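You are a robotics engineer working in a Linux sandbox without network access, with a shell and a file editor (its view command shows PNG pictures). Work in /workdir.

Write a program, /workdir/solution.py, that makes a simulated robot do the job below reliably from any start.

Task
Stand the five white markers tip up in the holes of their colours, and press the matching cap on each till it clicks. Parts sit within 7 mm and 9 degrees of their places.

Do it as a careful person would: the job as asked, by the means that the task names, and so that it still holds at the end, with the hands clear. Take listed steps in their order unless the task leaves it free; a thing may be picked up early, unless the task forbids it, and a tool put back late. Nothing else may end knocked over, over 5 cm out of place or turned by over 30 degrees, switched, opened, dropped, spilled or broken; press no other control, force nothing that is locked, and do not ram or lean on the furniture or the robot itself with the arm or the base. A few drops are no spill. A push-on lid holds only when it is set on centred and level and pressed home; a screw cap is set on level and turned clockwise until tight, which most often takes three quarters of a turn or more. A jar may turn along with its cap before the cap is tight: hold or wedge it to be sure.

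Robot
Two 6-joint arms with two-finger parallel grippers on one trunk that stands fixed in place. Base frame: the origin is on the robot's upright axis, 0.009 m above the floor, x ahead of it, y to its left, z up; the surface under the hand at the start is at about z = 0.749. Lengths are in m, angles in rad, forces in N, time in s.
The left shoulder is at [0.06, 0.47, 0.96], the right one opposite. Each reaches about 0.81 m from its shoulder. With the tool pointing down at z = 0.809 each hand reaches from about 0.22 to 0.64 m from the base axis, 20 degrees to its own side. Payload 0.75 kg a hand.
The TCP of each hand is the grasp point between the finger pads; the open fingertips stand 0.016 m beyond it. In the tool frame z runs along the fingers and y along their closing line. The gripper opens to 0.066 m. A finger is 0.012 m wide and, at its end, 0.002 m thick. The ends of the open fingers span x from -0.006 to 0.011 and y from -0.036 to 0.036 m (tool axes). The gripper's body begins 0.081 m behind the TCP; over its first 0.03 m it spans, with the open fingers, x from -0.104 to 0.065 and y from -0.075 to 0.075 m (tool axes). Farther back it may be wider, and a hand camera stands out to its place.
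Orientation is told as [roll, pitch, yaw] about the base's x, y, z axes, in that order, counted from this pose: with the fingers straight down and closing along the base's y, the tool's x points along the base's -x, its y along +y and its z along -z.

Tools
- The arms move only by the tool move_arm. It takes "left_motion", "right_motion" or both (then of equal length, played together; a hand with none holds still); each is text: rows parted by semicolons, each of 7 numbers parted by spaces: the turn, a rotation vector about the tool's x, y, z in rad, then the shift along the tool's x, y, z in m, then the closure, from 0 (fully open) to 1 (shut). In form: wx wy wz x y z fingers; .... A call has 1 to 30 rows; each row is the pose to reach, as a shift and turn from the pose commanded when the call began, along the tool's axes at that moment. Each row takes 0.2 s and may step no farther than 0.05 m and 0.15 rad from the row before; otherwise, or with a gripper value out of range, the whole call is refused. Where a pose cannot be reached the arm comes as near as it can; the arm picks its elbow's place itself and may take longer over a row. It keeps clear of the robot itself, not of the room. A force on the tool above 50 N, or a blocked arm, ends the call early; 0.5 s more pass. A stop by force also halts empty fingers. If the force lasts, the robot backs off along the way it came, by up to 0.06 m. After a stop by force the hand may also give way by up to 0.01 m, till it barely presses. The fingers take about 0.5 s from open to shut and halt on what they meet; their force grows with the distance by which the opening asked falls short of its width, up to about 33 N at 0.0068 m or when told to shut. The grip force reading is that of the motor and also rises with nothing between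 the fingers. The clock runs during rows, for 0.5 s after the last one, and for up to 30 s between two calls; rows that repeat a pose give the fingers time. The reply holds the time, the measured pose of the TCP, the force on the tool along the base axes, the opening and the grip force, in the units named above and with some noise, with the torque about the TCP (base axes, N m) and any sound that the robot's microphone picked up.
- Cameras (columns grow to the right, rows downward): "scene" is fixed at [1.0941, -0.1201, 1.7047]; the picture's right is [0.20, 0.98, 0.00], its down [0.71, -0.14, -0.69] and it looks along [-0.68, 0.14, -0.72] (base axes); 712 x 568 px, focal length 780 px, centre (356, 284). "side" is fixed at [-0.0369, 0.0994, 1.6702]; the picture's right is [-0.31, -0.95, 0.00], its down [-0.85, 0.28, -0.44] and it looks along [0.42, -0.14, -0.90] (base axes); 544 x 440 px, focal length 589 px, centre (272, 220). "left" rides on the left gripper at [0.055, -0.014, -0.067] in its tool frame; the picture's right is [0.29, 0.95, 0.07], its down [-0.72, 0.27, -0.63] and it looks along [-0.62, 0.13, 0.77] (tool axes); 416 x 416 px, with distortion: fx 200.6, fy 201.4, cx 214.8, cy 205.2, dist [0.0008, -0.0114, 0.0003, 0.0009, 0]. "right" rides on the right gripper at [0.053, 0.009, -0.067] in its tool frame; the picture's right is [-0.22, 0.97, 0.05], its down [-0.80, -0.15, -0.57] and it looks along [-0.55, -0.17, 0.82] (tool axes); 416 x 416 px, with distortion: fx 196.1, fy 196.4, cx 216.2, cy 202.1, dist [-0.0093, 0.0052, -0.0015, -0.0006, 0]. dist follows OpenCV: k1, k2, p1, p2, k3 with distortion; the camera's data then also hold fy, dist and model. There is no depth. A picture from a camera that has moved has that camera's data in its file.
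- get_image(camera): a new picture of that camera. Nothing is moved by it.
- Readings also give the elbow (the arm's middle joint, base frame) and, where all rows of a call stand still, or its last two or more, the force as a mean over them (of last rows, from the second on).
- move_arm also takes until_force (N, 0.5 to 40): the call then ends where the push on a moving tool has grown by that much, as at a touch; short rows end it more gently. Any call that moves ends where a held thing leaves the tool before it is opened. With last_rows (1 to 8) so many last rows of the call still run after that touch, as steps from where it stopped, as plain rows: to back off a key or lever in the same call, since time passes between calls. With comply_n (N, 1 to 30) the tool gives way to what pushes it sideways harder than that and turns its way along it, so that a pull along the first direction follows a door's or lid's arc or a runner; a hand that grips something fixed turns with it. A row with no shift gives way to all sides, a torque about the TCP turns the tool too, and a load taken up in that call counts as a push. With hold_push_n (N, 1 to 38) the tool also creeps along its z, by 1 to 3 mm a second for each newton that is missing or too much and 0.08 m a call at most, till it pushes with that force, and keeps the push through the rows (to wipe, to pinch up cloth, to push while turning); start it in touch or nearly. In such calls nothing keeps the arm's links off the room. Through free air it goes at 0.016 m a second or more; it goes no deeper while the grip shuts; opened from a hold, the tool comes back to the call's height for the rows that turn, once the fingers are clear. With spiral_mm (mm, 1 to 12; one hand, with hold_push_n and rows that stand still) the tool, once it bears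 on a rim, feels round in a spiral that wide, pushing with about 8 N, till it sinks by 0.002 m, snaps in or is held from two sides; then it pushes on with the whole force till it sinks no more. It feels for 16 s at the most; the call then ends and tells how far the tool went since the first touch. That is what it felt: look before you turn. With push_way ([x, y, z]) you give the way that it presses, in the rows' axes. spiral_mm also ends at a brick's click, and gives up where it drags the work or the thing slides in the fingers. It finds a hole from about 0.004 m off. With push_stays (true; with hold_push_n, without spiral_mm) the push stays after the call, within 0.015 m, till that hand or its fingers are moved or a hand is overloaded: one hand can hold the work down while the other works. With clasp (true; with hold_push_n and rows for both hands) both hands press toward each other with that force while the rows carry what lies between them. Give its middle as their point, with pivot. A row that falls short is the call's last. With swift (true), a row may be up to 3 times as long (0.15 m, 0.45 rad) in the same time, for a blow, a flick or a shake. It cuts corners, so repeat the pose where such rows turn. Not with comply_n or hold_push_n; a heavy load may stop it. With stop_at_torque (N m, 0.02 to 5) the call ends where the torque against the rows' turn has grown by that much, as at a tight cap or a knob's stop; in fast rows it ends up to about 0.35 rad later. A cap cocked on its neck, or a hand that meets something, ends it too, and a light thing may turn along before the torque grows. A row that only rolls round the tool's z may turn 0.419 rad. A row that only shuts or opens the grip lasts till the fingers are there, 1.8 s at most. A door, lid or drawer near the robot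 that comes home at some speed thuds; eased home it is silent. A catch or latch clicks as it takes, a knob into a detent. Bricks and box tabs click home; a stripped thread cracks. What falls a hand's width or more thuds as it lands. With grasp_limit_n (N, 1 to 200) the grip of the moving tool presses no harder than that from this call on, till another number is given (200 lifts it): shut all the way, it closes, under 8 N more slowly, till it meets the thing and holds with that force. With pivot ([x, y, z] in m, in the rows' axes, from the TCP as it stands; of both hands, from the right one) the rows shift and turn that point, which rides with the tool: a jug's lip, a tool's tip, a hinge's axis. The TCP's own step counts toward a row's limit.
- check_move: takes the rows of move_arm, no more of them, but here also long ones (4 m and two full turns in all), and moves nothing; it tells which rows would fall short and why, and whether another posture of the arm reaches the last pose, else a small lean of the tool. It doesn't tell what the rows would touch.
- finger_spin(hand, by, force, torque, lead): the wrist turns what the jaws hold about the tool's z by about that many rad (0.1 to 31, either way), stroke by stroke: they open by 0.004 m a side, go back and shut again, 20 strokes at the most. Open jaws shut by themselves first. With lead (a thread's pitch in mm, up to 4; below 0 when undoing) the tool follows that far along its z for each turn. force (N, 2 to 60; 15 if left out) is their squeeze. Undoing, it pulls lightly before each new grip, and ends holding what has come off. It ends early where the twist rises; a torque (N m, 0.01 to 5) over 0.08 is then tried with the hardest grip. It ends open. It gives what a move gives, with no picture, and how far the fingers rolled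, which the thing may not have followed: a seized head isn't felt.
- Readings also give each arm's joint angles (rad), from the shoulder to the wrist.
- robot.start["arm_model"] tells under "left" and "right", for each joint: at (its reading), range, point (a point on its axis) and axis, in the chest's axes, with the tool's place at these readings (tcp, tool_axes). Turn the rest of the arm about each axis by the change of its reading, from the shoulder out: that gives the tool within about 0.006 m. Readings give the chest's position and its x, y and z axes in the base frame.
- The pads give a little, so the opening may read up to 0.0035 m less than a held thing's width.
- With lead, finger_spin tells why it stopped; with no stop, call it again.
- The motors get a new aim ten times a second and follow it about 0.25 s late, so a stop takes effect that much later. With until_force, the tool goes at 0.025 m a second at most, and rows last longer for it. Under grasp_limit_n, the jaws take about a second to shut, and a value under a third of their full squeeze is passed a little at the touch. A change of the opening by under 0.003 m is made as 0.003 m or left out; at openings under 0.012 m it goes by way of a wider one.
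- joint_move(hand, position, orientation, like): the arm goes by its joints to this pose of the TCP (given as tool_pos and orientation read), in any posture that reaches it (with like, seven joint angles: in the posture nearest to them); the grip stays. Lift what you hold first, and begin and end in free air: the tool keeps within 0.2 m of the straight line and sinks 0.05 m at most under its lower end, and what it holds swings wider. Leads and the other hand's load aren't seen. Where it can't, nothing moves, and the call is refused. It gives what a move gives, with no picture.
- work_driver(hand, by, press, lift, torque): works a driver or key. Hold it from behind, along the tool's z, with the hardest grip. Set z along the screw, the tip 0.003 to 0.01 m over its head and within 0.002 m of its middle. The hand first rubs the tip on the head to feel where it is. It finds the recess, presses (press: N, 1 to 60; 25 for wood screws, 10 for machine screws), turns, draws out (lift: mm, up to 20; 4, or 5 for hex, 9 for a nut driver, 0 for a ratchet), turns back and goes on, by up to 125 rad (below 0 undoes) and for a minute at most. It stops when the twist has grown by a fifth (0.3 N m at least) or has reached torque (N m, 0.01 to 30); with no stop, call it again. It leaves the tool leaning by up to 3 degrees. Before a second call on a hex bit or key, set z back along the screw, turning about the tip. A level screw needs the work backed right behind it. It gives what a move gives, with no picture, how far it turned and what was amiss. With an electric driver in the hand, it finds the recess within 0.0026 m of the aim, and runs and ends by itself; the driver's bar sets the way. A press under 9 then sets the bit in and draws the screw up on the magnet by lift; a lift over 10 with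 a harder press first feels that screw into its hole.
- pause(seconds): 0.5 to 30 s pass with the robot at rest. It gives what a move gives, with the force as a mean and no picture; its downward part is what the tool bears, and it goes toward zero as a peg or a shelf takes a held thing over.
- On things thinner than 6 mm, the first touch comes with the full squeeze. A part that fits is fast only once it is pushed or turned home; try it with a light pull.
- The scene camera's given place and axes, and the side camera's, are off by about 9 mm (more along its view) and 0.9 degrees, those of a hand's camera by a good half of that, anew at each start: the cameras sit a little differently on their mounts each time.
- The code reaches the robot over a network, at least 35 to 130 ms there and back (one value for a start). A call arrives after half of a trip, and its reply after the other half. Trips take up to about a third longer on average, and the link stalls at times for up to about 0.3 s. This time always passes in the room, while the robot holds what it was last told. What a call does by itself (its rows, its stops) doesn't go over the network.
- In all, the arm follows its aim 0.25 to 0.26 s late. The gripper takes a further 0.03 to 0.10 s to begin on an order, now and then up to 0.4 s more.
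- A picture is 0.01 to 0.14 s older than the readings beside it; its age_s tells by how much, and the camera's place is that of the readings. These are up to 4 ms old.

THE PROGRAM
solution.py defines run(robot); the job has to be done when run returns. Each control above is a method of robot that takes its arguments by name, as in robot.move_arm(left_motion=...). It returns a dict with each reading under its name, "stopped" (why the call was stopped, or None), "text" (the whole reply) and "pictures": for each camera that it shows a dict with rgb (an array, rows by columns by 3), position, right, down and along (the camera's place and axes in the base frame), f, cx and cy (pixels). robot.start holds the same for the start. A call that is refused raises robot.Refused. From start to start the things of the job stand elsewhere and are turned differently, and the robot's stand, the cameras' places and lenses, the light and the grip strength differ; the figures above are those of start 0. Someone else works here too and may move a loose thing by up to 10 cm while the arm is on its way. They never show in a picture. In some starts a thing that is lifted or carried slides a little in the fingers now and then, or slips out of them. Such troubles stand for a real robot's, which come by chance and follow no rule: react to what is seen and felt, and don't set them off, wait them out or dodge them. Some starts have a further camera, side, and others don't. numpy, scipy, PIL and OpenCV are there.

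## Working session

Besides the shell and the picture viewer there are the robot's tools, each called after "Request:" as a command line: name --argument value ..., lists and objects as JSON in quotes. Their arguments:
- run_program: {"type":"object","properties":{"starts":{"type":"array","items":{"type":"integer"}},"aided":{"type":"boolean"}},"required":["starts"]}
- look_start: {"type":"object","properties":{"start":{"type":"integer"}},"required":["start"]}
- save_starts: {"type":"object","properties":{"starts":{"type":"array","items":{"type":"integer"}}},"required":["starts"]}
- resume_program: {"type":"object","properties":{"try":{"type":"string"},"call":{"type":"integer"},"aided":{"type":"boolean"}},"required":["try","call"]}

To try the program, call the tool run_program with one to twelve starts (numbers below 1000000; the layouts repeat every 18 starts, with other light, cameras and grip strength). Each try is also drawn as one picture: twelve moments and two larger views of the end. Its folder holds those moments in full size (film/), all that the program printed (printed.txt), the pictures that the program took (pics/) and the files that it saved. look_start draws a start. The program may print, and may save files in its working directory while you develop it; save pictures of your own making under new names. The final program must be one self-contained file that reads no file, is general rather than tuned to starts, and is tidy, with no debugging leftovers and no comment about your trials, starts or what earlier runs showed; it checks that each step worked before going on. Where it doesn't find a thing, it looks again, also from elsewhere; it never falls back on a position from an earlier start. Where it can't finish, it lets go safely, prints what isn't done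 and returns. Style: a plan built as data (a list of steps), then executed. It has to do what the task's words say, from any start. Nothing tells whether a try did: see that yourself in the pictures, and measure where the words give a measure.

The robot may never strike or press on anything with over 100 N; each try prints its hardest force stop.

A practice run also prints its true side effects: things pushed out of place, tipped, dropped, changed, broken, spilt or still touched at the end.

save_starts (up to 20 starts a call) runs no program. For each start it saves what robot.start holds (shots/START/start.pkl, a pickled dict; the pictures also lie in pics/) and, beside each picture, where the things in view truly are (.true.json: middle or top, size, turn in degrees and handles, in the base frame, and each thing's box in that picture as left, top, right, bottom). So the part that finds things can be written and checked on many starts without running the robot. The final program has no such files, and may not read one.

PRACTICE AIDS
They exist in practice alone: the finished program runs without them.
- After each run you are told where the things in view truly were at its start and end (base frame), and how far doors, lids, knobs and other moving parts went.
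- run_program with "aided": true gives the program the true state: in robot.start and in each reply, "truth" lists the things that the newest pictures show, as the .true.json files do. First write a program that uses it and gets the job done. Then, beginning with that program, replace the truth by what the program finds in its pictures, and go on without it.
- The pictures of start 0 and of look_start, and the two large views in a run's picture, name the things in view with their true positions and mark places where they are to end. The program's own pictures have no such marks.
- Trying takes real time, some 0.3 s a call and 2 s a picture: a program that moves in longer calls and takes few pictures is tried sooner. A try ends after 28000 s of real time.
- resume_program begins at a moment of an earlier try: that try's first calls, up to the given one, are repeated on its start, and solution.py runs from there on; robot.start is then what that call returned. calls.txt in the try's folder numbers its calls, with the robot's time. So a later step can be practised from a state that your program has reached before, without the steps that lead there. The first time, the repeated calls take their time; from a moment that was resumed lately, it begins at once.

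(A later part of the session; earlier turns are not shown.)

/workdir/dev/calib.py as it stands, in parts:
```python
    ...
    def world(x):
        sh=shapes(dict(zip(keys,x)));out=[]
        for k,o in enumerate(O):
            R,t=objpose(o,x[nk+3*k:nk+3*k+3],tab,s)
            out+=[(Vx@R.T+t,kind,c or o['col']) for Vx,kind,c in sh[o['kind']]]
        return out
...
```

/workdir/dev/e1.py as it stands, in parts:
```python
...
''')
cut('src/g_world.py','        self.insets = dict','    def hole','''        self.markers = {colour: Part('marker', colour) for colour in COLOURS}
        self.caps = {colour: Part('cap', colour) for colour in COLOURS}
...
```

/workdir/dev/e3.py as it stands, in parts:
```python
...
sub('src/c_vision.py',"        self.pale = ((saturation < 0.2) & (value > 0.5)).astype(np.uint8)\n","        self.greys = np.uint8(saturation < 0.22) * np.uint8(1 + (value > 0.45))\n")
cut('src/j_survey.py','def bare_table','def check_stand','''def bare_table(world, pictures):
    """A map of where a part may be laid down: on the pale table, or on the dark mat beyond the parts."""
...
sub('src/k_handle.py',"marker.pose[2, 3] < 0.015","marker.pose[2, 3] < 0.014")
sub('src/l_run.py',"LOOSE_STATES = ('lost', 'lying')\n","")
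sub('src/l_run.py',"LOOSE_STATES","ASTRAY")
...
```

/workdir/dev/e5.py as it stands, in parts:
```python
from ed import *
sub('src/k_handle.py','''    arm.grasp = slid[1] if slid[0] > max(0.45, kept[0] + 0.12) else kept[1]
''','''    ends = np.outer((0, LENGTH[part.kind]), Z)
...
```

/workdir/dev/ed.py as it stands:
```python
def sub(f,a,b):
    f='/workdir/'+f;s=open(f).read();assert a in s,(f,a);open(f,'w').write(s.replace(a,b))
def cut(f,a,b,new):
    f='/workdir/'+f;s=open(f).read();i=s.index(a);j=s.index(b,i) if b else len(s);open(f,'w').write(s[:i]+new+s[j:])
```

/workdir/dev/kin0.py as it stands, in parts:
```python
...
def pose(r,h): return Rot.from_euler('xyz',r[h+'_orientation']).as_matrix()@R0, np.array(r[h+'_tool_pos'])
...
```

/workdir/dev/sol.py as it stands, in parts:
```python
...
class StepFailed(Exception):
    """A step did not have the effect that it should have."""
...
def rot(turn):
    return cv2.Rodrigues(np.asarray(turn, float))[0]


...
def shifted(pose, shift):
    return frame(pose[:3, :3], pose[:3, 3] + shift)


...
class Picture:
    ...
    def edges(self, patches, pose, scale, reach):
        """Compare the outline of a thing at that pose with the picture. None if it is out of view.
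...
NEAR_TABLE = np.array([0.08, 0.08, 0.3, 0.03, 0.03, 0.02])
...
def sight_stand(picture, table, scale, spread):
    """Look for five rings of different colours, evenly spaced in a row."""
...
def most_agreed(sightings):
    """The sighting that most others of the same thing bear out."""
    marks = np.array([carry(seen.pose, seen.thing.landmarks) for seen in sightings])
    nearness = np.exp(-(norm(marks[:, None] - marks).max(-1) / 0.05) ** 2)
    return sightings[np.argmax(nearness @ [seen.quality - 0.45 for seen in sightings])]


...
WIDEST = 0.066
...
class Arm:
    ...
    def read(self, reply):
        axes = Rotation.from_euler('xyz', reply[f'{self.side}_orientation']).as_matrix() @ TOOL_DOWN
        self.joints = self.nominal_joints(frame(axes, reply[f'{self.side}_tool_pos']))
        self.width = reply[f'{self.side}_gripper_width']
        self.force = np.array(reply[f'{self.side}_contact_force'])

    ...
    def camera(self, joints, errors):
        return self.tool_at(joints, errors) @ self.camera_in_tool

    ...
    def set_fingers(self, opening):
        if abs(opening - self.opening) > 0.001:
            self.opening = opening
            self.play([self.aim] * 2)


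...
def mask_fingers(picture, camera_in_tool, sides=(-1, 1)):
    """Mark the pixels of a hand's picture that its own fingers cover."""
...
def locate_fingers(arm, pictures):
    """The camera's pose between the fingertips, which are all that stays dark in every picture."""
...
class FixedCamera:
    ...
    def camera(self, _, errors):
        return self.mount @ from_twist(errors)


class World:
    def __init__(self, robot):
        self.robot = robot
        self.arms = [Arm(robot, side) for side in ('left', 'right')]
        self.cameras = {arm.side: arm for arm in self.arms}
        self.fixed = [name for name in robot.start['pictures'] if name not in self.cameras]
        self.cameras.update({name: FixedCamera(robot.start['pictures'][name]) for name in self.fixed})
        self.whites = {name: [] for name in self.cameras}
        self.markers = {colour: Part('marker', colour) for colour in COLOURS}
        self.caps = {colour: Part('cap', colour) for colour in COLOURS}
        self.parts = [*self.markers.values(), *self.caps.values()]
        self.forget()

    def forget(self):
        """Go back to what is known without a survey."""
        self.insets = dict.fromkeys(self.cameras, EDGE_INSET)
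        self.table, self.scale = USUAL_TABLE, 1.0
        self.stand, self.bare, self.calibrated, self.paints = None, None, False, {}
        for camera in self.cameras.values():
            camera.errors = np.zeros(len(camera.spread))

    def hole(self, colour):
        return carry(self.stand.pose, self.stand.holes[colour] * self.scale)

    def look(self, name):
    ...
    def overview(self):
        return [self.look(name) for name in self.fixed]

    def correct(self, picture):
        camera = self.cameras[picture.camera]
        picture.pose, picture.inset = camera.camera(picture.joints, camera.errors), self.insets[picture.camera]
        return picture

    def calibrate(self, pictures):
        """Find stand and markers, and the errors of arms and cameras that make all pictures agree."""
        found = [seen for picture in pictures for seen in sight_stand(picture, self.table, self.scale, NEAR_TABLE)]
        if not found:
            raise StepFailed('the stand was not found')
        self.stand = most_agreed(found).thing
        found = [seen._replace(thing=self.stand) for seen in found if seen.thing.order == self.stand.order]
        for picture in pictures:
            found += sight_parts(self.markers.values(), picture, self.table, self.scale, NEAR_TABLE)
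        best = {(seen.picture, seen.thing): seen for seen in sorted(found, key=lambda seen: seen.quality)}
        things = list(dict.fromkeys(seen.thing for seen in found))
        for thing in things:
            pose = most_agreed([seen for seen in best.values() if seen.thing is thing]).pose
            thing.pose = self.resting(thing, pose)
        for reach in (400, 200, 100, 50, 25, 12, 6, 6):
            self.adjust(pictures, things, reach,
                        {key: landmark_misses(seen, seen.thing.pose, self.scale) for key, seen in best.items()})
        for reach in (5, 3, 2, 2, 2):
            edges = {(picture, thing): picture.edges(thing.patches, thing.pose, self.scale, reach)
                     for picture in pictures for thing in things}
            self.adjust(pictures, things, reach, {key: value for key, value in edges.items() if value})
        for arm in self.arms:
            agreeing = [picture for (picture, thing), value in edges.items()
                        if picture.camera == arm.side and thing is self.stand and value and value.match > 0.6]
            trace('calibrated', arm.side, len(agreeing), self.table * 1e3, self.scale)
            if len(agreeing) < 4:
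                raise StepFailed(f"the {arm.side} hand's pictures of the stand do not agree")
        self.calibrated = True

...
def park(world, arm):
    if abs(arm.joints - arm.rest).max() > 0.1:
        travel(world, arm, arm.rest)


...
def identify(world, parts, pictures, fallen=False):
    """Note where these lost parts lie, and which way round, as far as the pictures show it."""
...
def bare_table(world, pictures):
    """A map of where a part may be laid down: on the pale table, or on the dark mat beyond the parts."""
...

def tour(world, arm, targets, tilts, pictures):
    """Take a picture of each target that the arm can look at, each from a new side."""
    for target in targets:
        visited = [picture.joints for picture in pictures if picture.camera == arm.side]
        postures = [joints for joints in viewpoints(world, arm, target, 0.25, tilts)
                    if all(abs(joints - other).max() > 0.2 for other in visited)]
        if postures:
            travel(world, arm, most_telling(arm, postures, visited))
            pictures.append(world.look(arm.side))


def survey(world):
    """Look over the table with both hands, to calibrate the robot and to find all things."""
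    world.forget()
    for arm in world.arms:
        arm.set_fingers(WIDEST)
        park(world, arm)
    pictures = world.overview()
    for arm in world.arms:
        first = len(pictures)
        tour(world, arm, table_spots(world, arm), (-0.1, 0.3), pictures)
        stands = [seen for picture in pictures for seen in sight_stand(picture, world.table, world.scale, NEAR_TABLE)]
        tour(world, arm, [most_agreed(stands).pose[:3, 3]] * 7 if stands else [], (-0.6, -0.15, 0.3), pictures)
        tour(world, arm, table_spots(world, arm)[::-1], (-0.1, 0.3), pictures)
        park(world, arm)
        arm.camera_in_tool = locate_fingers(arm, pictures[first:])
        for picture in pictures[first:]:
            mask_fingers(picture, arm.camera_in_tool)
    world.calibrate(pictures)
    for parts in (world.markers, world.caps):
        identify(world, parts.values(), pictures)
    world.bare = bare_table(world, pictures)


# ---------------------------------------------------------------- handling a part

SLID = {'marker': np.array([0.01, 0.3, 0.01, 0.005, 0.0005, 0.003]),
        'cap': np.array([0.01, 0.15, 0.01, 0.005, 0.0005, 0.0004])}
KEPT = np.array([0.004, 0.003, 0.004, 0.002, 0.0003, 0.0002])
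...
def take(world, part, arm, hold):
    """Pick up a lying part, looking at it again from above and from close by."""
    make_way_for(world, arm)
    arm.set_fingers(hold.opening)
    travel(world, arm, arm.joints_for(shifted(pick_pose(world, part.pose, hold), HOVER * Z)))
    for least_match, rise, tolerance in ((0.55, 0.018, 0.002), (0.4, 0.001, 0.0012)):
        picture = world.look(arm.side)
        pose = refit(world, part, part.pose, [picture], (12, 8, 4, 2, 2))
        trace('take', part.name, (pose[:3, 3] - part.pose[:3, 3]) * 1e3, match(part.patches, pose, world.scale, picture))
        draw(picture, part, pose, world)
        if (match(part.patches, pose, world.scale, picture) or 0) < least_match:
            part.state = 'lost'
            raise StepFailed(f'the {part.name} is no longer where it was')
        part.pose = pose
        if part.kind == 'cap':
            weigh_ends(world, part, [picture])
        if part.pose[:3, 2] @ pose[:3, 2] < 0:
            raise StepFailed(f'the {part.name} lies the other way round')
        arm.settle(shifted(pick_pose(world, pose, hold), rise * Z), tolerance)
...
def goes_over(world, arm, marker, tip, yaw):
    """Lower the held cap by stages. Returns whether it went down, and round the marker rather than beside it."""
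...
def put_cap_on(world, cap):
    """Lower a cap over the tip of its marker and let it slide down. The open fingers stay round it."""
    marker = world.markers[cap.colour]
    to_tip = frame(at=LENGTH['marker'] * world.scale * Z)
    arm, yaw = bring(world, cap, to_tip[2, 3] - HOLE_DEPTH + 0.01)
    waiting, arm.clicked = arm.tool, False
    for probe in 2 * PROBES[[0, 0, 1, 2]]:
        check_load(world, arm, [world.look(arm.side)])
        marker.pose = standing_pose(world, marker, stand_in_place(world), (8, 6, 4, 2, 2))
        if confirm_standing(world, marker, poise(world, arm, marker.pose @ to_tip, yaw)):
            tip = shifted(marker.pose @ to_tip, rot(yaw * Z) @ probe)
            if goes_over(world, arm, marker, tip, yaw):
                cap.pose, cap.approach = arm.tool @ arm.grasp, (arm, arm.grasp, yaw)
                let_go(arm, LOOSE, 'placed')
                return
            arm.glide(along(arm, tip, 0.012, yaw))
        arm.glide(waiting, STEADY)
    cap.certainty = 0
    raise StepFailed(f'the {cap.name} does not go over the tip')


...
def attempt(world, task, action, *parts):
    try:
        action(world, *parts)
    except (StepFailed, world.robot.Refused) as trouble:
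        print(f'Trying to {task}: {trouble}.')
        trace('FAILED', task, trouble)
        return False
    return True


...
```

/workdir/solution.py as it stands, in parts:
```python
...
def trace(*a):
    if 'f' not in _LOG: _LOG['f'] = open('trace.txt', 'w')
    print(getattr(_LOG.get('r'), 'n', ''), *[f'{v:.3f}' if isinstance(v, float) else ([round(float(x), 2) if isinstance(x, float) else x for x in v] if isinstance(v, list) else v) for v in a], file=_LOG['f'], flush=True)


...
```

```bash
cd /workdir && python dev/rep.py 024; python dev/rep.py 025
```

```text
== 024_start224
  slid 97 keep the purple cap [ 2.6  0.4 -8.3 30.8] [0.5 0.7] 7.163
   126 FAILED DROP red marker [420.7 -29.2 822.4] [ 0.  -0.4  0.9]
   128 FAILED stand the red marker in its hole test drop
   173 FAILED DROP red marker [421.6 -67.9 826.1] [-0. -0.  1.]
   175 FAILED stand the red marker in its hole test drop
   216 FAILED DROP orange marker [ 452.6 -114.2  804.4] [ 0. -0.  1.]
   218 FAILED REGRIP 0.014
   220 FAILED stand the orange marker in its hole the orange marker is not seen between the fingers
   299 moved red marker [-39.   -9.   -8.7]
   563 FAILED DROP purple cap [ 399.2 -230.3  918.7] [ 0. -0.  1.]
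   564 HEARD heard: thud put the purple cap
   565 FAILED put the purple cap on test drop
   cal 9 11 probes 0021221111101 down 34 34 33 35 snaps 12 16 16 12 16 cov 1.0 1.0 1.0 1.0 1.0 | 95grippedF16 133idrm0.66 137lean0.0 184lean0.0 201hole0.65 266idbm0.46 269take0.59 271take0.63 299idrm0.66 302idrm0.62 305lean0.0 305idrm0.64 322hole0.60 364hole0.65 443lean0.67 494lean0.62 529lean0.59 573endsp-4 578endsp14 580endsp23 584endsp23 612lean0.59
== 025_start222
   98 FAILED DROP red marker [502.  227.  815.3] [-0. -0.  1.]
   100 FAILED REGRIP 0.014
  slid 105 stand the red marker [ 3.1  0.2  8.3 -7.2] [0.1 0.3] 10.351
   119 FAILED DROP red marker [504.2 227.3 816.5] [-0. -0.  1.]
   121 FAILED REGRIP 0.014
   124 FAILED stand the red marker in its hole the red marker is not seen between the fingers
   144 FAILED stand the orange marker in its hole the orange marker is no longer where it was
   241 FAILED DROP blue marker [385.4 215.7 805.9] [0. 0. 1.]
   243 FAILED REGRIP 0.014
   245 FAILED stand the blue marker in its hole the blue marker is not seen between the fingers
   353 FAILED DROP orange cap [458.6 235.2 913.6] [-0.  0.  1.]
   355 FAILED put the orange cap on test drop
   434 FAILED DROP green cap [426.3 217.9 877.3] [-0.  0.  1.]
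   436 FAILED REGRIP 0.017
   cal 11 7 probes 101211101111 down 36 32 33 snaps 12 16 16 16 16 cov 1.0 1.0 1.0 1.0 1.0 | 97hole0.53 105load0.33 113probeF28 133lean0.67 144take0.23 152lean0.19 169hole0.49 205hole0.68 236hole0.55 279hole0.62 317lean0.57 352lean0.48 363endso6 390lean0.62 425lean0.57 464grippedF14 470lean0.6 509lean0.4
== 025_start225
   89 FAILED DROP red marker [434.1 262.9 826.7] [ 0. -0.  1.]
   91 FAILED REGRIP 0.014
   99 FAILED stand the red marker in its hole the red marker is not seen between the fingers
   146 FAILED DROP red marker [453.8 263.7 820.7] [-0. -0.  1.]
   148 FAILED stand the red marker in its hole test drop
   258 FAILED DROP blue marker [473.7 148.5 810.4] [-0. -0.  1.]
   260 FAILED REGRIP 0.014
   267 FAILED stand the blue marker in its hole the blue marker is not seen between the fingers
   327 FAILED stand the red marker in its hole the red marker is no longer where it was
   337 moved orange cap [428.6 101.5   0.1]
   340 FAILED stand the red marker in its hole the red marker is no longer where it was
   353 FAILED stand the red marker in its hole the red marker is no longer where it was
   363 moved orange cap [428.6 101.5   0.1]
   401 moved orange cap [428.6 101.5   0.1]
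   430 FAILED DROP red cap [434.1  24.8 870.2] [-0.8 -0.5 -0.1]
   431 HEARD heard: thud put the red cap
   432 FAILED put the red cap on test drop
   537 FAILED DROP orange cap [432.8 221.  921.2] [-0.  0.  1.]
   538 HEARD heard: thud put the orange cap
   539 FAILED put the orange cap on test drop
   549 moved blue cap [-13.5   2.2  -0.8]
   688 FAILED DROP blue cap [475.4 148.7 881. ] [ 0. -0.  1.]
   690 FAILED REGRIP 0.014
   cal 11 8 probes 00111100010101111 down 33 35 33 33 snaps 16 16 16 12 20 cov 1.0 1.0 1.0 1.0 0.0 1.0 | 108lean0.31 157lean0.38 327take0.54 335lean0.31 337idoc0.57 340take0.54 348lean0.31 350idoc0.53 353take0.54 361lean0.31 363idoc0.57 366take0.56 380take0.60 401idoc0.56 441endsr-6 449endsr15 524endso23 543idoc0.52 547idoc0.52 547endso14 556endsb0 649endsb-10 651endsb20 655endsb21 657endsb24
== 025_start226
   115 FAILED DROP orange marker [334.5 234.2 798.1] [-0.  0.  1.]
   117 FAILED REGRIP 0.014
   123 FAILED stand the orange marker in its hole the orange marker is not seen between the fingers
   152 FAILED DROP blue marker [352.5 162.3 808.6] [ 0. -0.  1.]
   154 FAILED REGRIP 0.014
   162 FAILED stand the blue marker in its hole the blue marker is not seen between the fingers
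   320 FAILED DROP red marker [328.  270.7 802.4] [-0.  0.  1.]
   321 HEARD heard: thud stand the red marker
   322 FAILED stand the red marker in its hole test drop
   438 FAILED DROP blue cap [334.  149.1 893.7] [0. 0. 1.]
   439 HEARD heard: thud put the blue cap
   440 FAILED put the blue cap on test drop
  slid 470 put the blue cap [ 2.1 -0.5 -1.3  8.8] [0.6 0.8] 2.667
   487 FAILED DROP blue cap [352.5 138.8 921.5] [ 0.3 -0.7  0.6]
   488 HEARD heard: thud put the blue cap
   489 FAILED put the blue cap on test drop
   cal 11 7 probes 20111021001111 down 35 33 34 33 snaps 12 12 16 16 12 cov 1.0 1.0 1.0 1.0 1.0 | 172lean0.19 268hole0.59 317hole0.67 332lean0.27 363hole0.70 398lean0.54 450endsb1 457endsb23 497endsb-3 540lean0.63 564endsp21 591lean0.67 677endsb24 713lean0.67
== 025_start227
   149 FAILED DROP orange marker [504.9 -77.8 844.8] [0.4 0.1 0.9]
   151 FAILED stand the orange marker in its hole test drop
   193 FAILED DROP orange marker [469.8  73.5 839.9] [ 0. -0.  1.]
   195 FAILED stand the orange marker in its hole test drop
   227 FAILED DROP green marker [495.4  45.1 822. ] [-0. -0.  1.]
   229 FAILED REGRIP 0.013
  slid 237 stand the green marker [-17.2   0.5  33.7 -29.6] [0.2 0.4] 35.442
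  slid 251 stand the green marker [-16.9   0.8  32.9 -29.3] [0.2 0.3] 35.409
  slid 338 stand the orange marker [ 0.1 -0.8  1.4 -1.6] [0.8 0.9] 9.035
   469 FAILED DROP green cap [466.6  41.2 918.5] [ 0. -0.  1.]
   470 HEARD heard: thud put the green cap
   471 FAILED put the green cap on test drop
  slid 498 put the green cap [ 1.2 -0.4 -5.1 16.7] [0.5 0.8] 5.367
   653 FAILED DROP purple cap [498.4 -30.2 887.4] [-0. -0.  1.]
   655 FAILED REGRIP 0.016
   657 HEARD heard: snap put the purple cap
  slid 660 put the purple cap [  4.2  -0.4   9.5 -18.3] [0.4 0.6] 18.138
   666 FAILED DROP purple cap [505.7 -30.3 912.9] [ 0. -0.  1.]
   668 FAILED put the purple cap on test drop
   682 FAILED put the purple cap on no arm can take the purple cap to its hole
   684 FAILED put the purple cap on no arm can take the purple cap to its hole
   686 FAILED put the purple cap on no arm can take the purple cap to its hole
   688 FAILED put the purple cap on no arm can take the purple cap to its hole
   690 FAILED put the purple cap on no arm can take the purple cap to its hole
   cal 12 11 probes 100211111011100000 down 26 28 34 32 35 snaps 8 12 12 8 cov 1.0 1.0 1.0 1.0 | 159lean0.36 204lean0.36 237load0.37 245probeF19 251load0.35 256downF16 425lean0.5 453endsg24 468lean0.32 480endsg23 539lean0.45 563endsb22 571grippedF24 594lean0.47 648lean0.39 660load0.59 662lean0.29 676lean0.17 676endsp-2 680endsp9 682endsp19 684idpc0.67 686idpc0.67 688idpc0.67 690idpc0.67
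== 025_start228
   106 FAILED stand the orange marker in its hole the orange marker is no longer where it was
   165 FAILED DROP green marker [416.6  64.3 831.8] [0. 0. 1.]
   167 FAILED stand the green marker in its hole test drop
   177 moved blue cap [-39.7  19.9   1.3]
   264 FAILED DROP blue marker [450.3  40.3 806.5] [0. 0. 1.]
   266 FAILED REGRIP 0.013
   269 FAILED stand the blue marker in its hole the blue marker is not seen between the fingers
   298 FAILED DROP purple marker [442.    3.6 770. ] [ 0. -0.  1.]
   300 FAILED REGRIP 0.013
   355 FAILED DROP orange cap [426.7 186.  924.2] [ 0.2 -0.3  0.9]
   357 FAILED put the orange cap on test drop
   412 FAILED DROP orange cap [464.9 116.2 884.5] [-0. -0.  1.]
   414 FAILED REGRIP 0.013
  slid 420 put the orange cap [  4.3   0.3   6.8 -11.1] [0.4 0.6] 13.570
  slid 432 put the orange cap [ 5.7 -0.1 -2.1 15.4] [0.5 0.7] 12.163
  slid 437 put the orange cap [5.2 0.2 2.4 0.5] [0.7 1. ] 14.244
   439 FAILED DROP orange cap [461.4 117.3 888. ] [-0. -0.  1.]
   441 FAILED put the orange cap on test drop
   cal 12 11 probes 1010111102111 down 31 34 35 33 snaps 12 16 12 16 12 cov 1.0 1.0 1.0 1.0 1.0 | 114lean0.0 175lean0.17 184endsb4 311endsr20 365idoc0.67 365endso2 373endso9 420load0.55 422lean0.69 425lined0.62 572lean0.68
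== 025_start229
   55 FAILED survey the table the left hand's pictures of the stand do not agree
   108 FAILED survey the table the left hand's pictures of the stand do not agree
   160 FAILED survey the table the left hand's pictures of the stand do not agree
   212 FAILED survey the table the left hand's pictures of the stand do not agree
   265 FAILED survey the table the left hand's pictures of the stand do not agree
   317 FAILED survey the table the left hand's pictures of the stand do not agree
   cal 3 3 3 3 3 3 probes  down snaps cov |
```

```bash
cd /workdir; cat dev/replay.py; cat dev/t_cal.py | head -30; cat dev/mo.py dev/pic.py dev/ed.py; ls runs/025_start229/pics | head -40
```

```text
import sys,pickle,glob,os; sys.path.insert(0,'/workdir/dev')
import sol
from sol import *
np.set_printoptions(precision=1,suppress=True,linewidth=220,legacy='1.25')
def load(folder):
    f=open(folder+'/rec.pkl','rb');S=pickle.load(f);L=[]
    while True:
        try: L.append(pickle.load(f))
        except Exception: break
    pics=sorted((p for p in glob.glob(folder+'/pics/*.png') if not os.path.basename(p).startswith('000')),key=lambda p:int(os.path.basename(p).split('_')[0]))
    for e,p in zip([e for e in L if e[0]=='get_image'],pics):
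        assert e[1]['camera'] in p;e[2]['file']=p
    return S,L
class Replay:
    class Refused(Exception): pass
    def __init__(s,folder): s.start,s.L=load(folder);s.n=0
    def reply(s,i):
        name,kw,r=s.L[i]
        if name=='get_image':
            c=kw['camera'];r=dict(r);r['pictures']={c:dict(r['pictures'][c],rgb=cv2.imread(r['file'])[...,::-1].copy())}
        return r
    def get_image(s,camera):
        while s.L[s.n][0]!='get_image' or s.L[s.n][1]['camera']!=camera: s.n+=1
        s.n+=1;return s.reply(s.n-1)
    def move_arm(s,**kw):
        if s.L[s.n][0]=='move_arm': s.n+=1
        return next(e[2] for e in s.L[s.n-1::-1] if e[0]=='move_arm')
def at(w,n):
    """state after call n (1-based); returns the picture if that call was one"""
    r=w.robot;last=next(e[2] for e in r.L[n-1::-1] if e[0]=='move_arm')
    for a in w.arms: a.read(last)
    r.n=n-1
    if r.L[n-1][0]=='get_image': return w.look(r.L[n-1][1]['camera'])
def surveyed(folder):
    r=Replay(folder);w=World(r);N=int(next(l for l in open(folder+'/trace.txt') if 'identify' in l).split()[0])
    P=[p for p in (at(w,n) for n in range(1,N+1)) if p]
    for a in w.arms:
        Q=[p for p in P if p.camera==a.side];a.camera_in_tool=locate_fingers(a,Q)
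        for p in Q: mask_fingers(p,a.camera_in_tool)
    w.calibrate(P);return w,P
sol.trace=lambda *a:None
sol.draw=lambda *a:None
sol.trace_heard=lambda *a:None
import json
def truth(folder):
    s=folder.rstrip('/').split('start')[-1];T={}
    for f in glob.glob(f'/workdir/shots/{s}/pics/*.true.json'): T.update({t['name']:t for t in json.load(open(f))['things']})
    return T
def cached(folder):
    """world after the survey, and the call numbers of its pictures"""
    f=folder+'/world.pkl'
    if not os.path.exists(f):
        w,P=surveyed(folder)
        for parts in (w.markers,w.caps): identify(w,parts.values(),P)
        pickle.dump(dict(err={n:c.errors for n,c in w.cameras.items()},cit=[a.camera_in_tool for a in w.arms],w={k:getattr(w,k) for k in 'whites insets table scale paints'.split()},order=w.stand.order,stand=w.stand.pose,parts=[p.pose for p in w.parts]),open(f,'wb'))
    d=pickle.load(open(f,'rb'));w=World(Replay(folder));w.__dict__.update(d['w']);w.calibrated=True
    for n,c in w.cameras.items(): c.errors=d['err'][n]
    for a,c in zip(w.arms,d['cit']): a.camera_in_tool=c
    w.stand=Stand(d['order']);w.stand.pose=d['stand']
    for p,q in zip(w.parts,d['parts']): p.pose,p.state=q,'lying'
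    N=int(next(l for l in open(folder+'/trace.txt') if 'identify' in l).split()[0])
    return w,[n for n in range(1,N+1) if w.robot.L[n-1][0]=='get_image']
import sys; sys.path.insert(0,'/workdir/dev')
from sol import *
import pickle,time
np.set_printoptions(precision=1,suppress=True,linewidth=200)
class R:
    def get_image(s,camera): return {'pictures':{camera:s.next}}
for st in (0,11,16):
  S,L=pickle.load(open(f'/workdir/runs/003_start{st}/log.pkl','rb'))
  for off in (0,3):
    r=R();r.start=S;w=World(r);P=[];t0=time.time()
    for c in w.fixed: r.next=S['pictures'][c];P.append(w.look(c))
    rest=[]
    for a in w.arms:
        E=[e for e in L if e['h']==a.side and e.get('pic') is not None];Q=[]
        for e in E[off::7]: r.next=e['pic']['pictures'][e['h']];Q.append(w.look(a.side))
        a.camera_in_tool=locate_fingers(a,Q)
        for p in Q: mask_fingers(p,a.camera_in_tool)
        P+=Q;rest+=E[off+2::3]
    w.calibrate(P);print(st,'t %.1f table %.4f scale %.4f'%(time.time()-t0,w.table,w.scale),w.stand.pose[:3,3]*1e3,{k:round(float(v),2) for k,v in w.insets.items()},[(t['centre'],t['size'][0]/.205,t['foot_top_z']) for t in S['truth'] if t['name']=='marker stand'])
    for a in w.arms: print('  ',a.errors*1e3,to_twist(inverse(a.mount)@a.camera_in_tool)*1e3)
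    D=[]
    for e in rest:
        r.next=e['pic']['pictures'][e['h']];p=w.look(e['h']);f=fit_pose(w.stand.patches,w.stand.pose,w.scale,[p],w.stand.pose,ON_TABLE)
        if (match(w.stand.patches,f,w.scale,p) or 0)>.6: D.append(norm(f[:3,3]-w.stand.pose[:3,3])*1e3)
    print('   held out',len(D),np.percentile(D,[50,90,100]))
import sys,cv2,numpy as np
# mo.py cols scale files...
cols=int(sys.argv[1]);sc=float(sys.argv[2]);ims=[]
for f in sys.argv[3:]:
    im=cv2.imread(f);im=cv2.resize(im,None,fx=sc,fy=sc,interpolation=cv2.INTER_CUBIC if sc>1 else cv2.INTER_AREA)
    if ims: im=cv2.resize(im,ims[0].shape[1::-1])
    cv2.putText(im,f.split('/')[-1][:-4],(3,14),0,.45,(0,255,255),1);ims.append(im)
while len(ims)%cols: ims.append(ims[0]*0)
cv2.imwrite('/workdir/dev/v.png',np.vstack([np.hstack(ims[i:i+cols]) for i in range(0,len(ims),cols)]))
import sys
from replay import *
S,L=load('/workdir/runs/'+sys.argv[1]);print(*[L[int(n)-1][2]['file'] for n in sys.argv[2:]])
def sub(f,a,b):
    f='/workdir/'+f;s=open(f).read();assert a in s,(f,a);open(f,'w').write(s.replace(a,b))
def cut(f,a,b,new):
    f='/workdir/'+f;s=open(f).read();i=s.index(a);j=s.index(b,i) if b else len(s);open(f,'w').write(s[:i]+new+s[j:])
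000_left.json
000_left.png
000_right.json
000_right.png
000_scene.json
000_scene.png
000_side.json
000_side.png
004_scene.json
004_scene.png
005_side.json
005_side.png
007_left.json
007_left.png
011_left.json
011_left.png
014_left.json
014_left.png
016_left.json
016_left.png
018_left.json
018_left.png
023_left.json
023_left.png
025_left.json
025_left.png
028_left.json
028_left.png
033_right.json
033_right.png
037_right.json
037_right.png
041_right.json
041_right.png
044_right.json
044_right.png
046_right.json
046_right.png
050_right.json
050_right.png
```

```bash
cd /workdir && rm -f dev/v.png && python dev/mo.py 5 0.9 runs/025_start229/pics/0{07,11,14,16,18,23,25,28}_left.png runs/025_start229/pics/004_scene.png runs/025_start229/pics/005_side.png
```

```text
(no output)
```

View /workdir/dev/v.png

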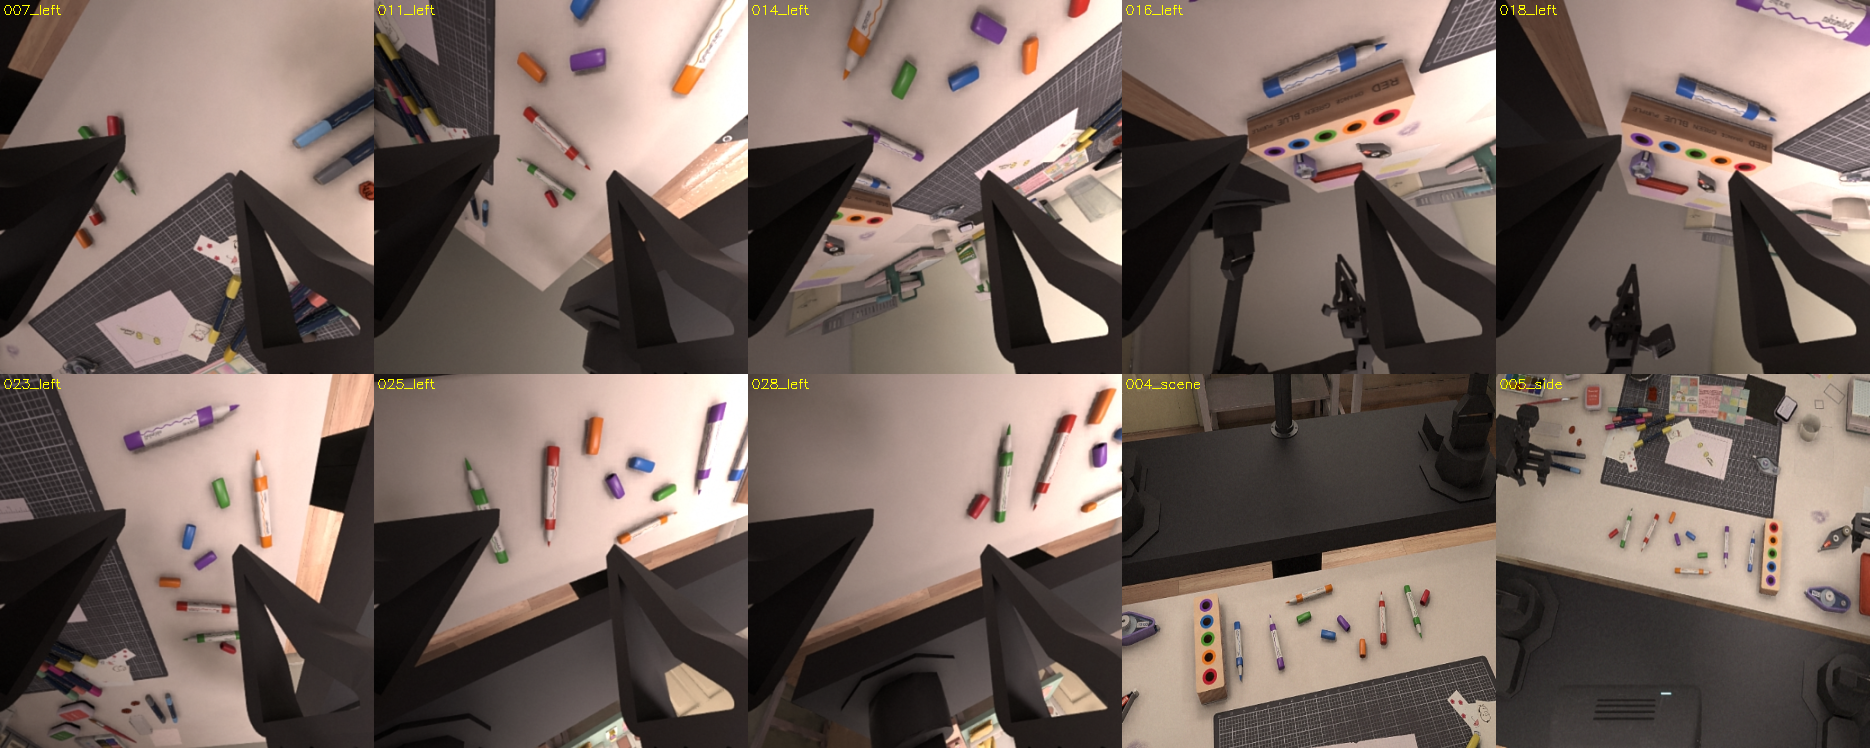

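```bash
cd /workdir && rm -f dev/v.png && python dev/mo.py 3 0.7 runs/025_start225/d0327* runs/025_start225/d0366* runs/025_start225/d0380* runs/025_start222/d0144* runs/025_start228/d0106* runs/025_start227/d0237* ; grep -n -A12 "^14[34] " runs/025_start222/trace.txt | cut -c1-200 | head -30
```

```text
62:144 take orange marker [-6.3 -5.6  0. ] 0.235
63:144 FAILED stand the orange marker in its hole the orange marker is no longer where it was
64-145 STEP find the orange marker
65-148 stand [ 0.  -0.   0.1] [0.85, 0.97]
66-148 identify orange marker [0.78, 0.6] []
67-152 lean [ -0.1   0.1 -39.9] [-0.5  0.6 57.3] [0.1, 0.19, 0]
68-152 in place orange marker [ -0.1   0.1 -39.9] [0.1, 0.19]
69-152 identify orange marker [0.81, 0.55] [0, 0.81, 0, 0.57]
70-152 STEP stand the orange marker in its hole
71-154 stand [0.  0.  0.1] [0.85, 0.81]
72-154 plan orange marker 1.000 left (0.052, 0.42, 0, 0, 0.024) [1.0, 0.85, 0.72, -0.7, -0.59, -0.51] None
73-158 take orange marker [-0.2  0.5  0.3] 0.968
74-161 take orange marker [-0.1  0.   0.1] 0.949
75-163 gripped 0.014 [ 0.2 -0.3  2.8] [ 2.2  0.5 11. ] [51.7  0.6 31.9] [-52.8  -0.1 -22.3]
```

View /workdir/dev/v.png

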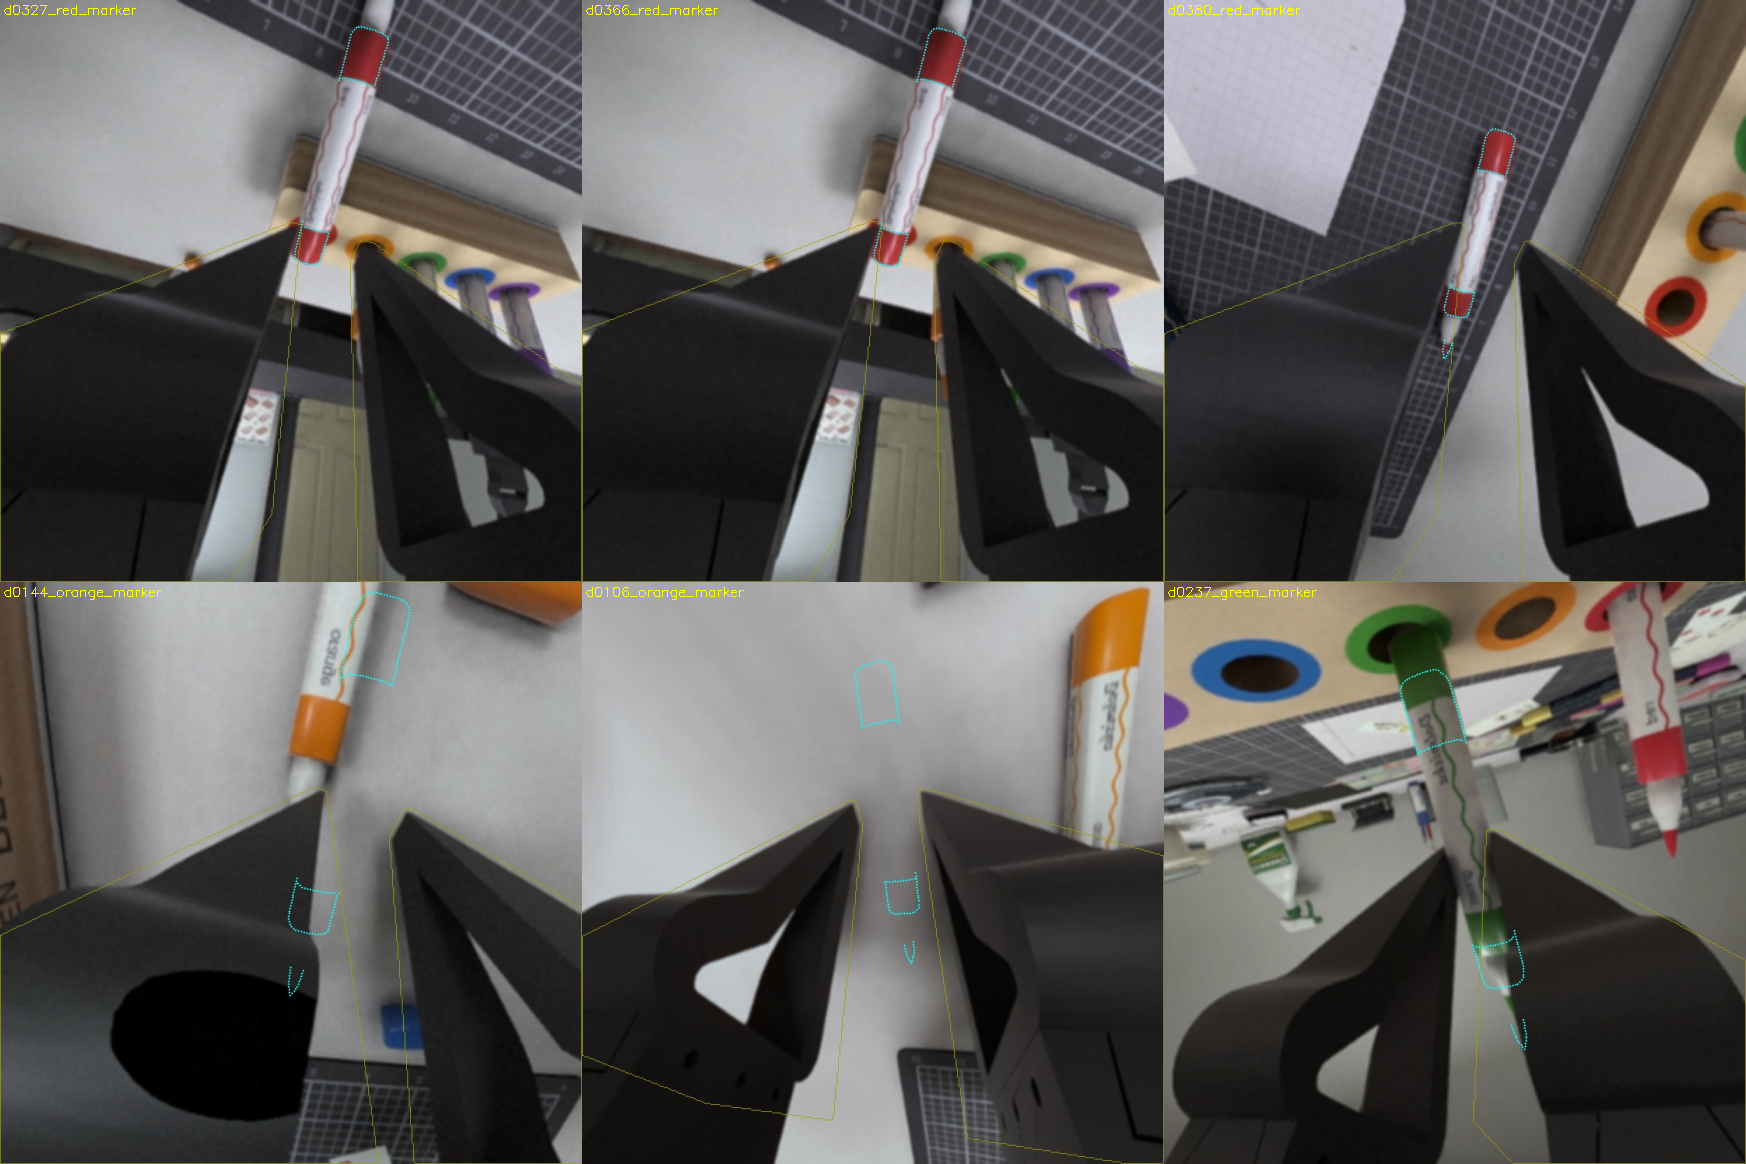

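```bash
cd /workdir && grep -H " take " runs/0{18,19,22,24,25}_*/trace.txt | grep -v FAILED | awk '{v=$NF; if (v=="None") v=0; if (v<0.72) print v, $1, $3, $4}' | sort -n | sed 's/runs.//; s/.trace.txt//' | tr '\n' ';'; grep -h " take " runs/0{18,19,22,24,25}_*/trace.txt | wc -l; cat dev/t_sim.py
```

```text
0.000 018_start201:322 blue cap;0.000 019_start207:257 red cap;0.000 019_start208:263 blue cap;0.000 019_start209:184 blue marker;0.000 019_start214:403 green cap;0.000 019_start216:201 green marker;0.000 019_start216:521 purple cap;0.000 022_start219:315 green marker;0.000 022_start221:312 purple marker;0.000 025_start228:106 orange marker;0.235 025_start222:144 orange marker;0.482 022_start218:308 purple marker;0.492 022_start223:109 red marker;0.510 022_start223:156 orange marker;0.537 022_start218:368 purple marker;0.543 025_start225:327 red marker;0.543 025_start225:353 red marker;0.548 025_start225:340 red marker;0.554 022_start218:355 purple marker;0.565 025_start225:366 red marker;0.582 022_start218:366 purple marker;0.594 024_start224:269 blue marker;0.603 022_start218:258 blue marker;0.609 025_start225:380 red marker;0.619 022_start218:256 blue marker;0.626 022_start218:353 purple marker;0.639 024_start224:271 blue marker;0.662 022_start223:278 red marker;1058
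from replay import *
import json,time
class R:
    class Refused(Exception):pass
def make(i,rng,disturb=False):
    r=R();r.start=pickle.load(open(f'/workdir/shots/{i}/start.pkl','rb'));th={}
    for f in glob.glob(f'/workdir/shots/{i}/pics/*.true.json'):
        for t in json.load(open(f))['things']: th[t['name'].replace('brush marker','marker').replace('marker cap','cap').replace('marker stand','stand')]=t
    w=World(r);w.scale=th['stand']['size'][0]/.205;w.table=th['red marker']['centre'][2]-.0074
    P=[Picture(c,r.start['pictures'][c],w.table,[]) for c in w.fixed]
    S=most_agreed([s for p in P for s in sight_stand(p,w.table,w.scale,NEAR_TABLE)]);w.stand=S.thing
    w.stand.pose=w.resting(w.stand,frame(S.pose[:3,:3],th['stand']['centre']));w.calibrated=True
    for p in w.parts:
        t=th[p.name];p.pose=lying_pose(np.r_[t['centre'][:2],w.table+.0074],rot(np.radians(t['yaw']+90+180*rng.integers(2)*(disturb or p.kind=='cap'))*Z)@X,LENGTH[p.kind]*w.scale);p.state='lying'
    for p in P:
        m=np.zeros_like(p.greys)
        for t in json.load(open(f'/workdir/shots/{i}/pics/000_{p.camera}.true.json'))['things']:
            if 'marker' in t['name']: b=t['box'];p.greys[max(0,b[1]):b[3],max(0,b[0]):b[2]]=2
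    w.bare=bare_table(w,P)
    for a in w.arms: a.errors=rng.normal(size=18)*a.spread*np.r_[[.4]*9,[.8]*9];a.joints=a.rest
    if disturb:
        for p in rng.choice(w.parts,2,replace=False):
            for _ in range(100):
                d=rng.uniform(.04,.1)*rot(rng.uniform(0,6.3)*Z)@X;T=shifted(p.pose,d);s=spine(w,p,T);o=obstacles(w,[p])
                if (norm(s[:,None,:2]-o[:,:2])-o[:,3]-.007).min()>.012 and s[:,0].min()>.24: p.pose=T;break
    return w
log=[]
def take(w,p,a,h):
    a.load,a.hold,p.state=None,h,'lying';a.width=.044
    travel(w,a,a.joints_for(shifted(pick_pose(w,p.pose,h),HOVER*Z)));g=inverse(pick_pose(w,p.pose,h))@p.pose
    a.load,p.state,a.width=p,'held',.014;a.grasp=g if h.opening==ENDWISE else between_pads(g)
def lay_down(w,a,pose):
    travel(w,a,a.joints_for(shifted(pick_pose(w,pose,a.hold._replace(roll=0)),HOVER*Z)))
    log.append(f'{a.load.name[0]}{a.load.kind[0]}'+'>E'[a.hold.opening==ENDWISE]);a.load.pose,a.load.state,a.load=pose,'lying',None
def place(w,p):
    a,h=lay_ready(w,p);e=ease_of_pick(w,a,p.pose,h,obstacles(w,[p]));take(w,p,a,h);worth,yaw=best_approach(w,a,p,a.grasp)
    travel(w,a,a.joints_for(drawn_back(upright_pose(a.grasp,w.hole(p.colour)+(.01 if p.kind=='marker' else .098)*Z,yaw),STAND_OFF)))
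    if min(e,worth)<.3: log.append(f'{p.name[0]}{p.kind[0]}({e:.2f},{worth:.2f})')
    p.state='placed' if p.kind=='marker' else 'home';a.load=None
def swing(s,P): s.joints=P[-1]
def recover(w):
    for a in w.arms:
        if a.load: a.load.state,a.load='lying',None
Arm.swing=swing
sol.take,sol.lay_down,sol.stand_marker,sol.put_cap_on,sol.recover=take,lay_down,place,place,recover
sol.keep_track=sol.survey=lambda w:None
sol.find_mouth=lambda w,p:None
if os.environ.get('NOEND'): MOVING_HOLDS['cap']=[h for h in MOVING_HOLDS['cap'] if h.opening!=ENDWISE]
sol.print=lambda s:log.append('!'+s.split(': ')[1].replace('no arm can take the ','').replace(' to its hole.','').replace(' marker','M').replace(' cap','C'));sol.MOST_TRIES=3
if __name__=='__main__':
  for i in eval(sys.argv[1]):
    t=time.time();log.clear()
    try: w=make(i%60,np.random.default_rng(i),i>=60)
    except Exception as e: print(i,'nomake');continue
    execute(w,sol.build_plan(w))
    print(i,i%60%18,w.bare[::12,::12].sum(),' '.join(log),'LEFT '*any(p.state=='lying' for p in w.parts),'%.0fs'%(time.time()-t),flush=True)
```

```bash
cd /workdir && cat > /tmp/e.py <<'EOF'
import sys; sys.path.insert(0,'/workdir/dev')
from ed import *
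sub('src/g_world.py','''            agreeing = [picture for (picture, thing), value in edges.items()
                        if picture.camera == arm.side and thing is self.stand and value and value.match > 0.6]
            trace('calibrated', arm.side, len(agreeing), self.table * 1e3, self.scale)
            if len(agreeing) < 4:
                raise StepFailed(f"the {arm.side} hand's pictures of the stand do not agree")
''','''            agreeing = {picture for picture, _ in confirmed if picture.camera == arm.side}
            trace('calibrated', arm.side, len(agreeing), self.table * 1e3, self.scale, sum(thing is self.stand for _, thing in confirmed))
            if len(agreeing) < 5:
                raise StepFailed(f"the {arm.side} hand's pictures do not agree")
''')
sub('src/g_world.py','''        for arm in self.arms:
            agreeing''','''        confirmed = [key for key, value in edges.items() if value and value.match > 0.6]
        if sum(thing is self.stand for _, thing in confirmed) < 5:
            raise StepFailed('the pictures of the stand do not agree')
        for arm in self.arms:
            agreeing''')
sub('src/g_world.py','''        self.forget()

    def forget(self):
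        """Go back to what is known without a survey."""''','''        self.album = []
        self.forget()

    def forget(self):
        """Drop all that has been concluded from the survey's album of pictures."""''')
sub('src/g_world.py','''            camera.errors = np.zeros(len(camera.spread))
''','''            camera.errors = np.zeros(len(camera.spread))
        for picture in self.album:
            self.correct(picture)
''')
cut('src/j_survey.py','def survey(world):',None,'''def survey(world):
    """Look over the table with both hands, to calibrate the robot and to find all things.

    Tried again, it adds pictures from other places to those that it has.
    """
    world.forget()
    for arm in world.arms:
        arm.set_fingers(WIDEST)
        park(world, arm)
    pictures = world.album
    pictures += world.overview()
    for arm in world.arms:
        enough, spots = len(pictures) + SURVEY_VIEWS, table_spots(world, arm)
        tour(world, arm, spots, (-0.1, 0.3))
        stands = [seen for picture in pictures for seen in sight_stand(picture, world.table, world.scale, NEAR_TABLE)]
        tour(world, arm, [most_agreed(stands).pose[:3, 3]] * 7 if stands else [], (-0.6, -0.15, 0.3))
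        tour(world, arm, itertools.islice(itertools.cycle(spots[::-1]), enough - len(pictures)), (-0.1, 0.3))
        park(world, arm)
        own = [picture for picture in pictures if picture.camera == arm.side]
        arm.camera_in_tool = locate_fingers(arm, own)
        for picture in own:
            mask_fingers(picture, arm.camera_in_tool)
    world.calibrate(pictures)
    for parts in (world.markers, world.caps):
        identify(world, parts.values(), pictures)
    world.bare = bare_table(world, pictures)
''')
sub('src/j_survey.py','def tour(world, arm, targets, tilts, pictures):','def tour(world, arm, targets, tilts):')
sub('src/j_survey.py','visited = [picture.joints for picture in pictures if','visited = [picture.joints for picture in world.album if')
sub('src/j_survey.py','''            pictures.append(world.look(arm.side))


def survey''','''            world.album.append(world.look(arm.side))


def survey''')
sub('src/j_survey.py','''the survey

def table_spots''','''the survey

SURVEY_VIEWS = 13


def table_spots''')
sub('src/k_handle.py','for least_match, rise, tolerance in ((0.55, 0.018, 0.002), (0.4, 0.001, 0.0012)):','for rise, tolerance in ((0.018, 0.002), (0.001, 0.0012)):')
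sub('src/k_handle.py','or 0) < least_match:','or 0) < 0.4:')
sub('src/k_handle.py','''    waiting, arm.clicked = arm.tool, False
''','''    waiting, arm.clicked, marker_seen = arm.tool, False, False
''')
sub('src/k_handle.py','''            tip = shifted(marker.pose @ to_tip, rot(yaw * Z) @ probe)
            if goes_over(world, arm, marker, tip, yaw):''','''            marker_seen, tip = True, shifted(marker.pose @ to_tip, rot(yaw * Z) @ probe)
            if goes_over(world, arm, marker, tip, yaw) or arm.clicked:''')
sub('src/k_handle.py','''    cap.certainty = 0
    raise''','''    if not marker_seen:
        marker.state = 'lost'
        raise StepFailed(f'the {marker.name} is not seen in its hole')
    cap.certainty = 0
    raise''')
sub('src/l_run.py','except (StepFailed, world.robot.Refused) as trouble','except (StepFailed, world.robot.Refused, np.linalg.LinAlgError) as trouble')
EOF
python /tmp/e.py
cat > dev/build.py <<'EOF'
import glob,sys,re
s='\n\n'.join(open(f).read() for f in sorted(glob.glob('/workdir/src/*.py')))
open('/workdir/dev/sol.py','w').write(s)
clean=re.sub(r'(?m)^ *(trace|draw|trace_heard)\(.*\n','',s)
open('/workdir/dev/final.py','w').write(clean)
if len(sys.argv)>1:
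    s=clean if sys.argv[1]=='final' else s+''.join('\n\n'+open('/workdir/dev/'+f+'.py').read() for f in sys.argv[1:])
    open('/workdir/solution.py','w').write(s)
EOF
python dev/build.py rec m1 m4 && python -c "import solution" && grep -n "trace\|draw(" dev/final.py; awk 'length>120 {print FILENAME": "FNR": "length}' dev/final.py; wc dev/final.py; cp -r src src_ctx6_a
```

```text
1781:def withdraw(world, arm):
1803:        withdraw(world, arm)
1870:    withdraw(world, arm)
dev/final.py: 855: 122
dev/final.py: 933: 121
dev/final.py: 1008: 122
dev/final.py: 1027: 121
dev/final.py: 1181: 121
dev/final.py: 1388: 121
dev/final.py: 1504: 121
dev/final.py: 1513: 121
dev/final.py: 1649: 126
 1882 10960 90517 dev/final.py
```

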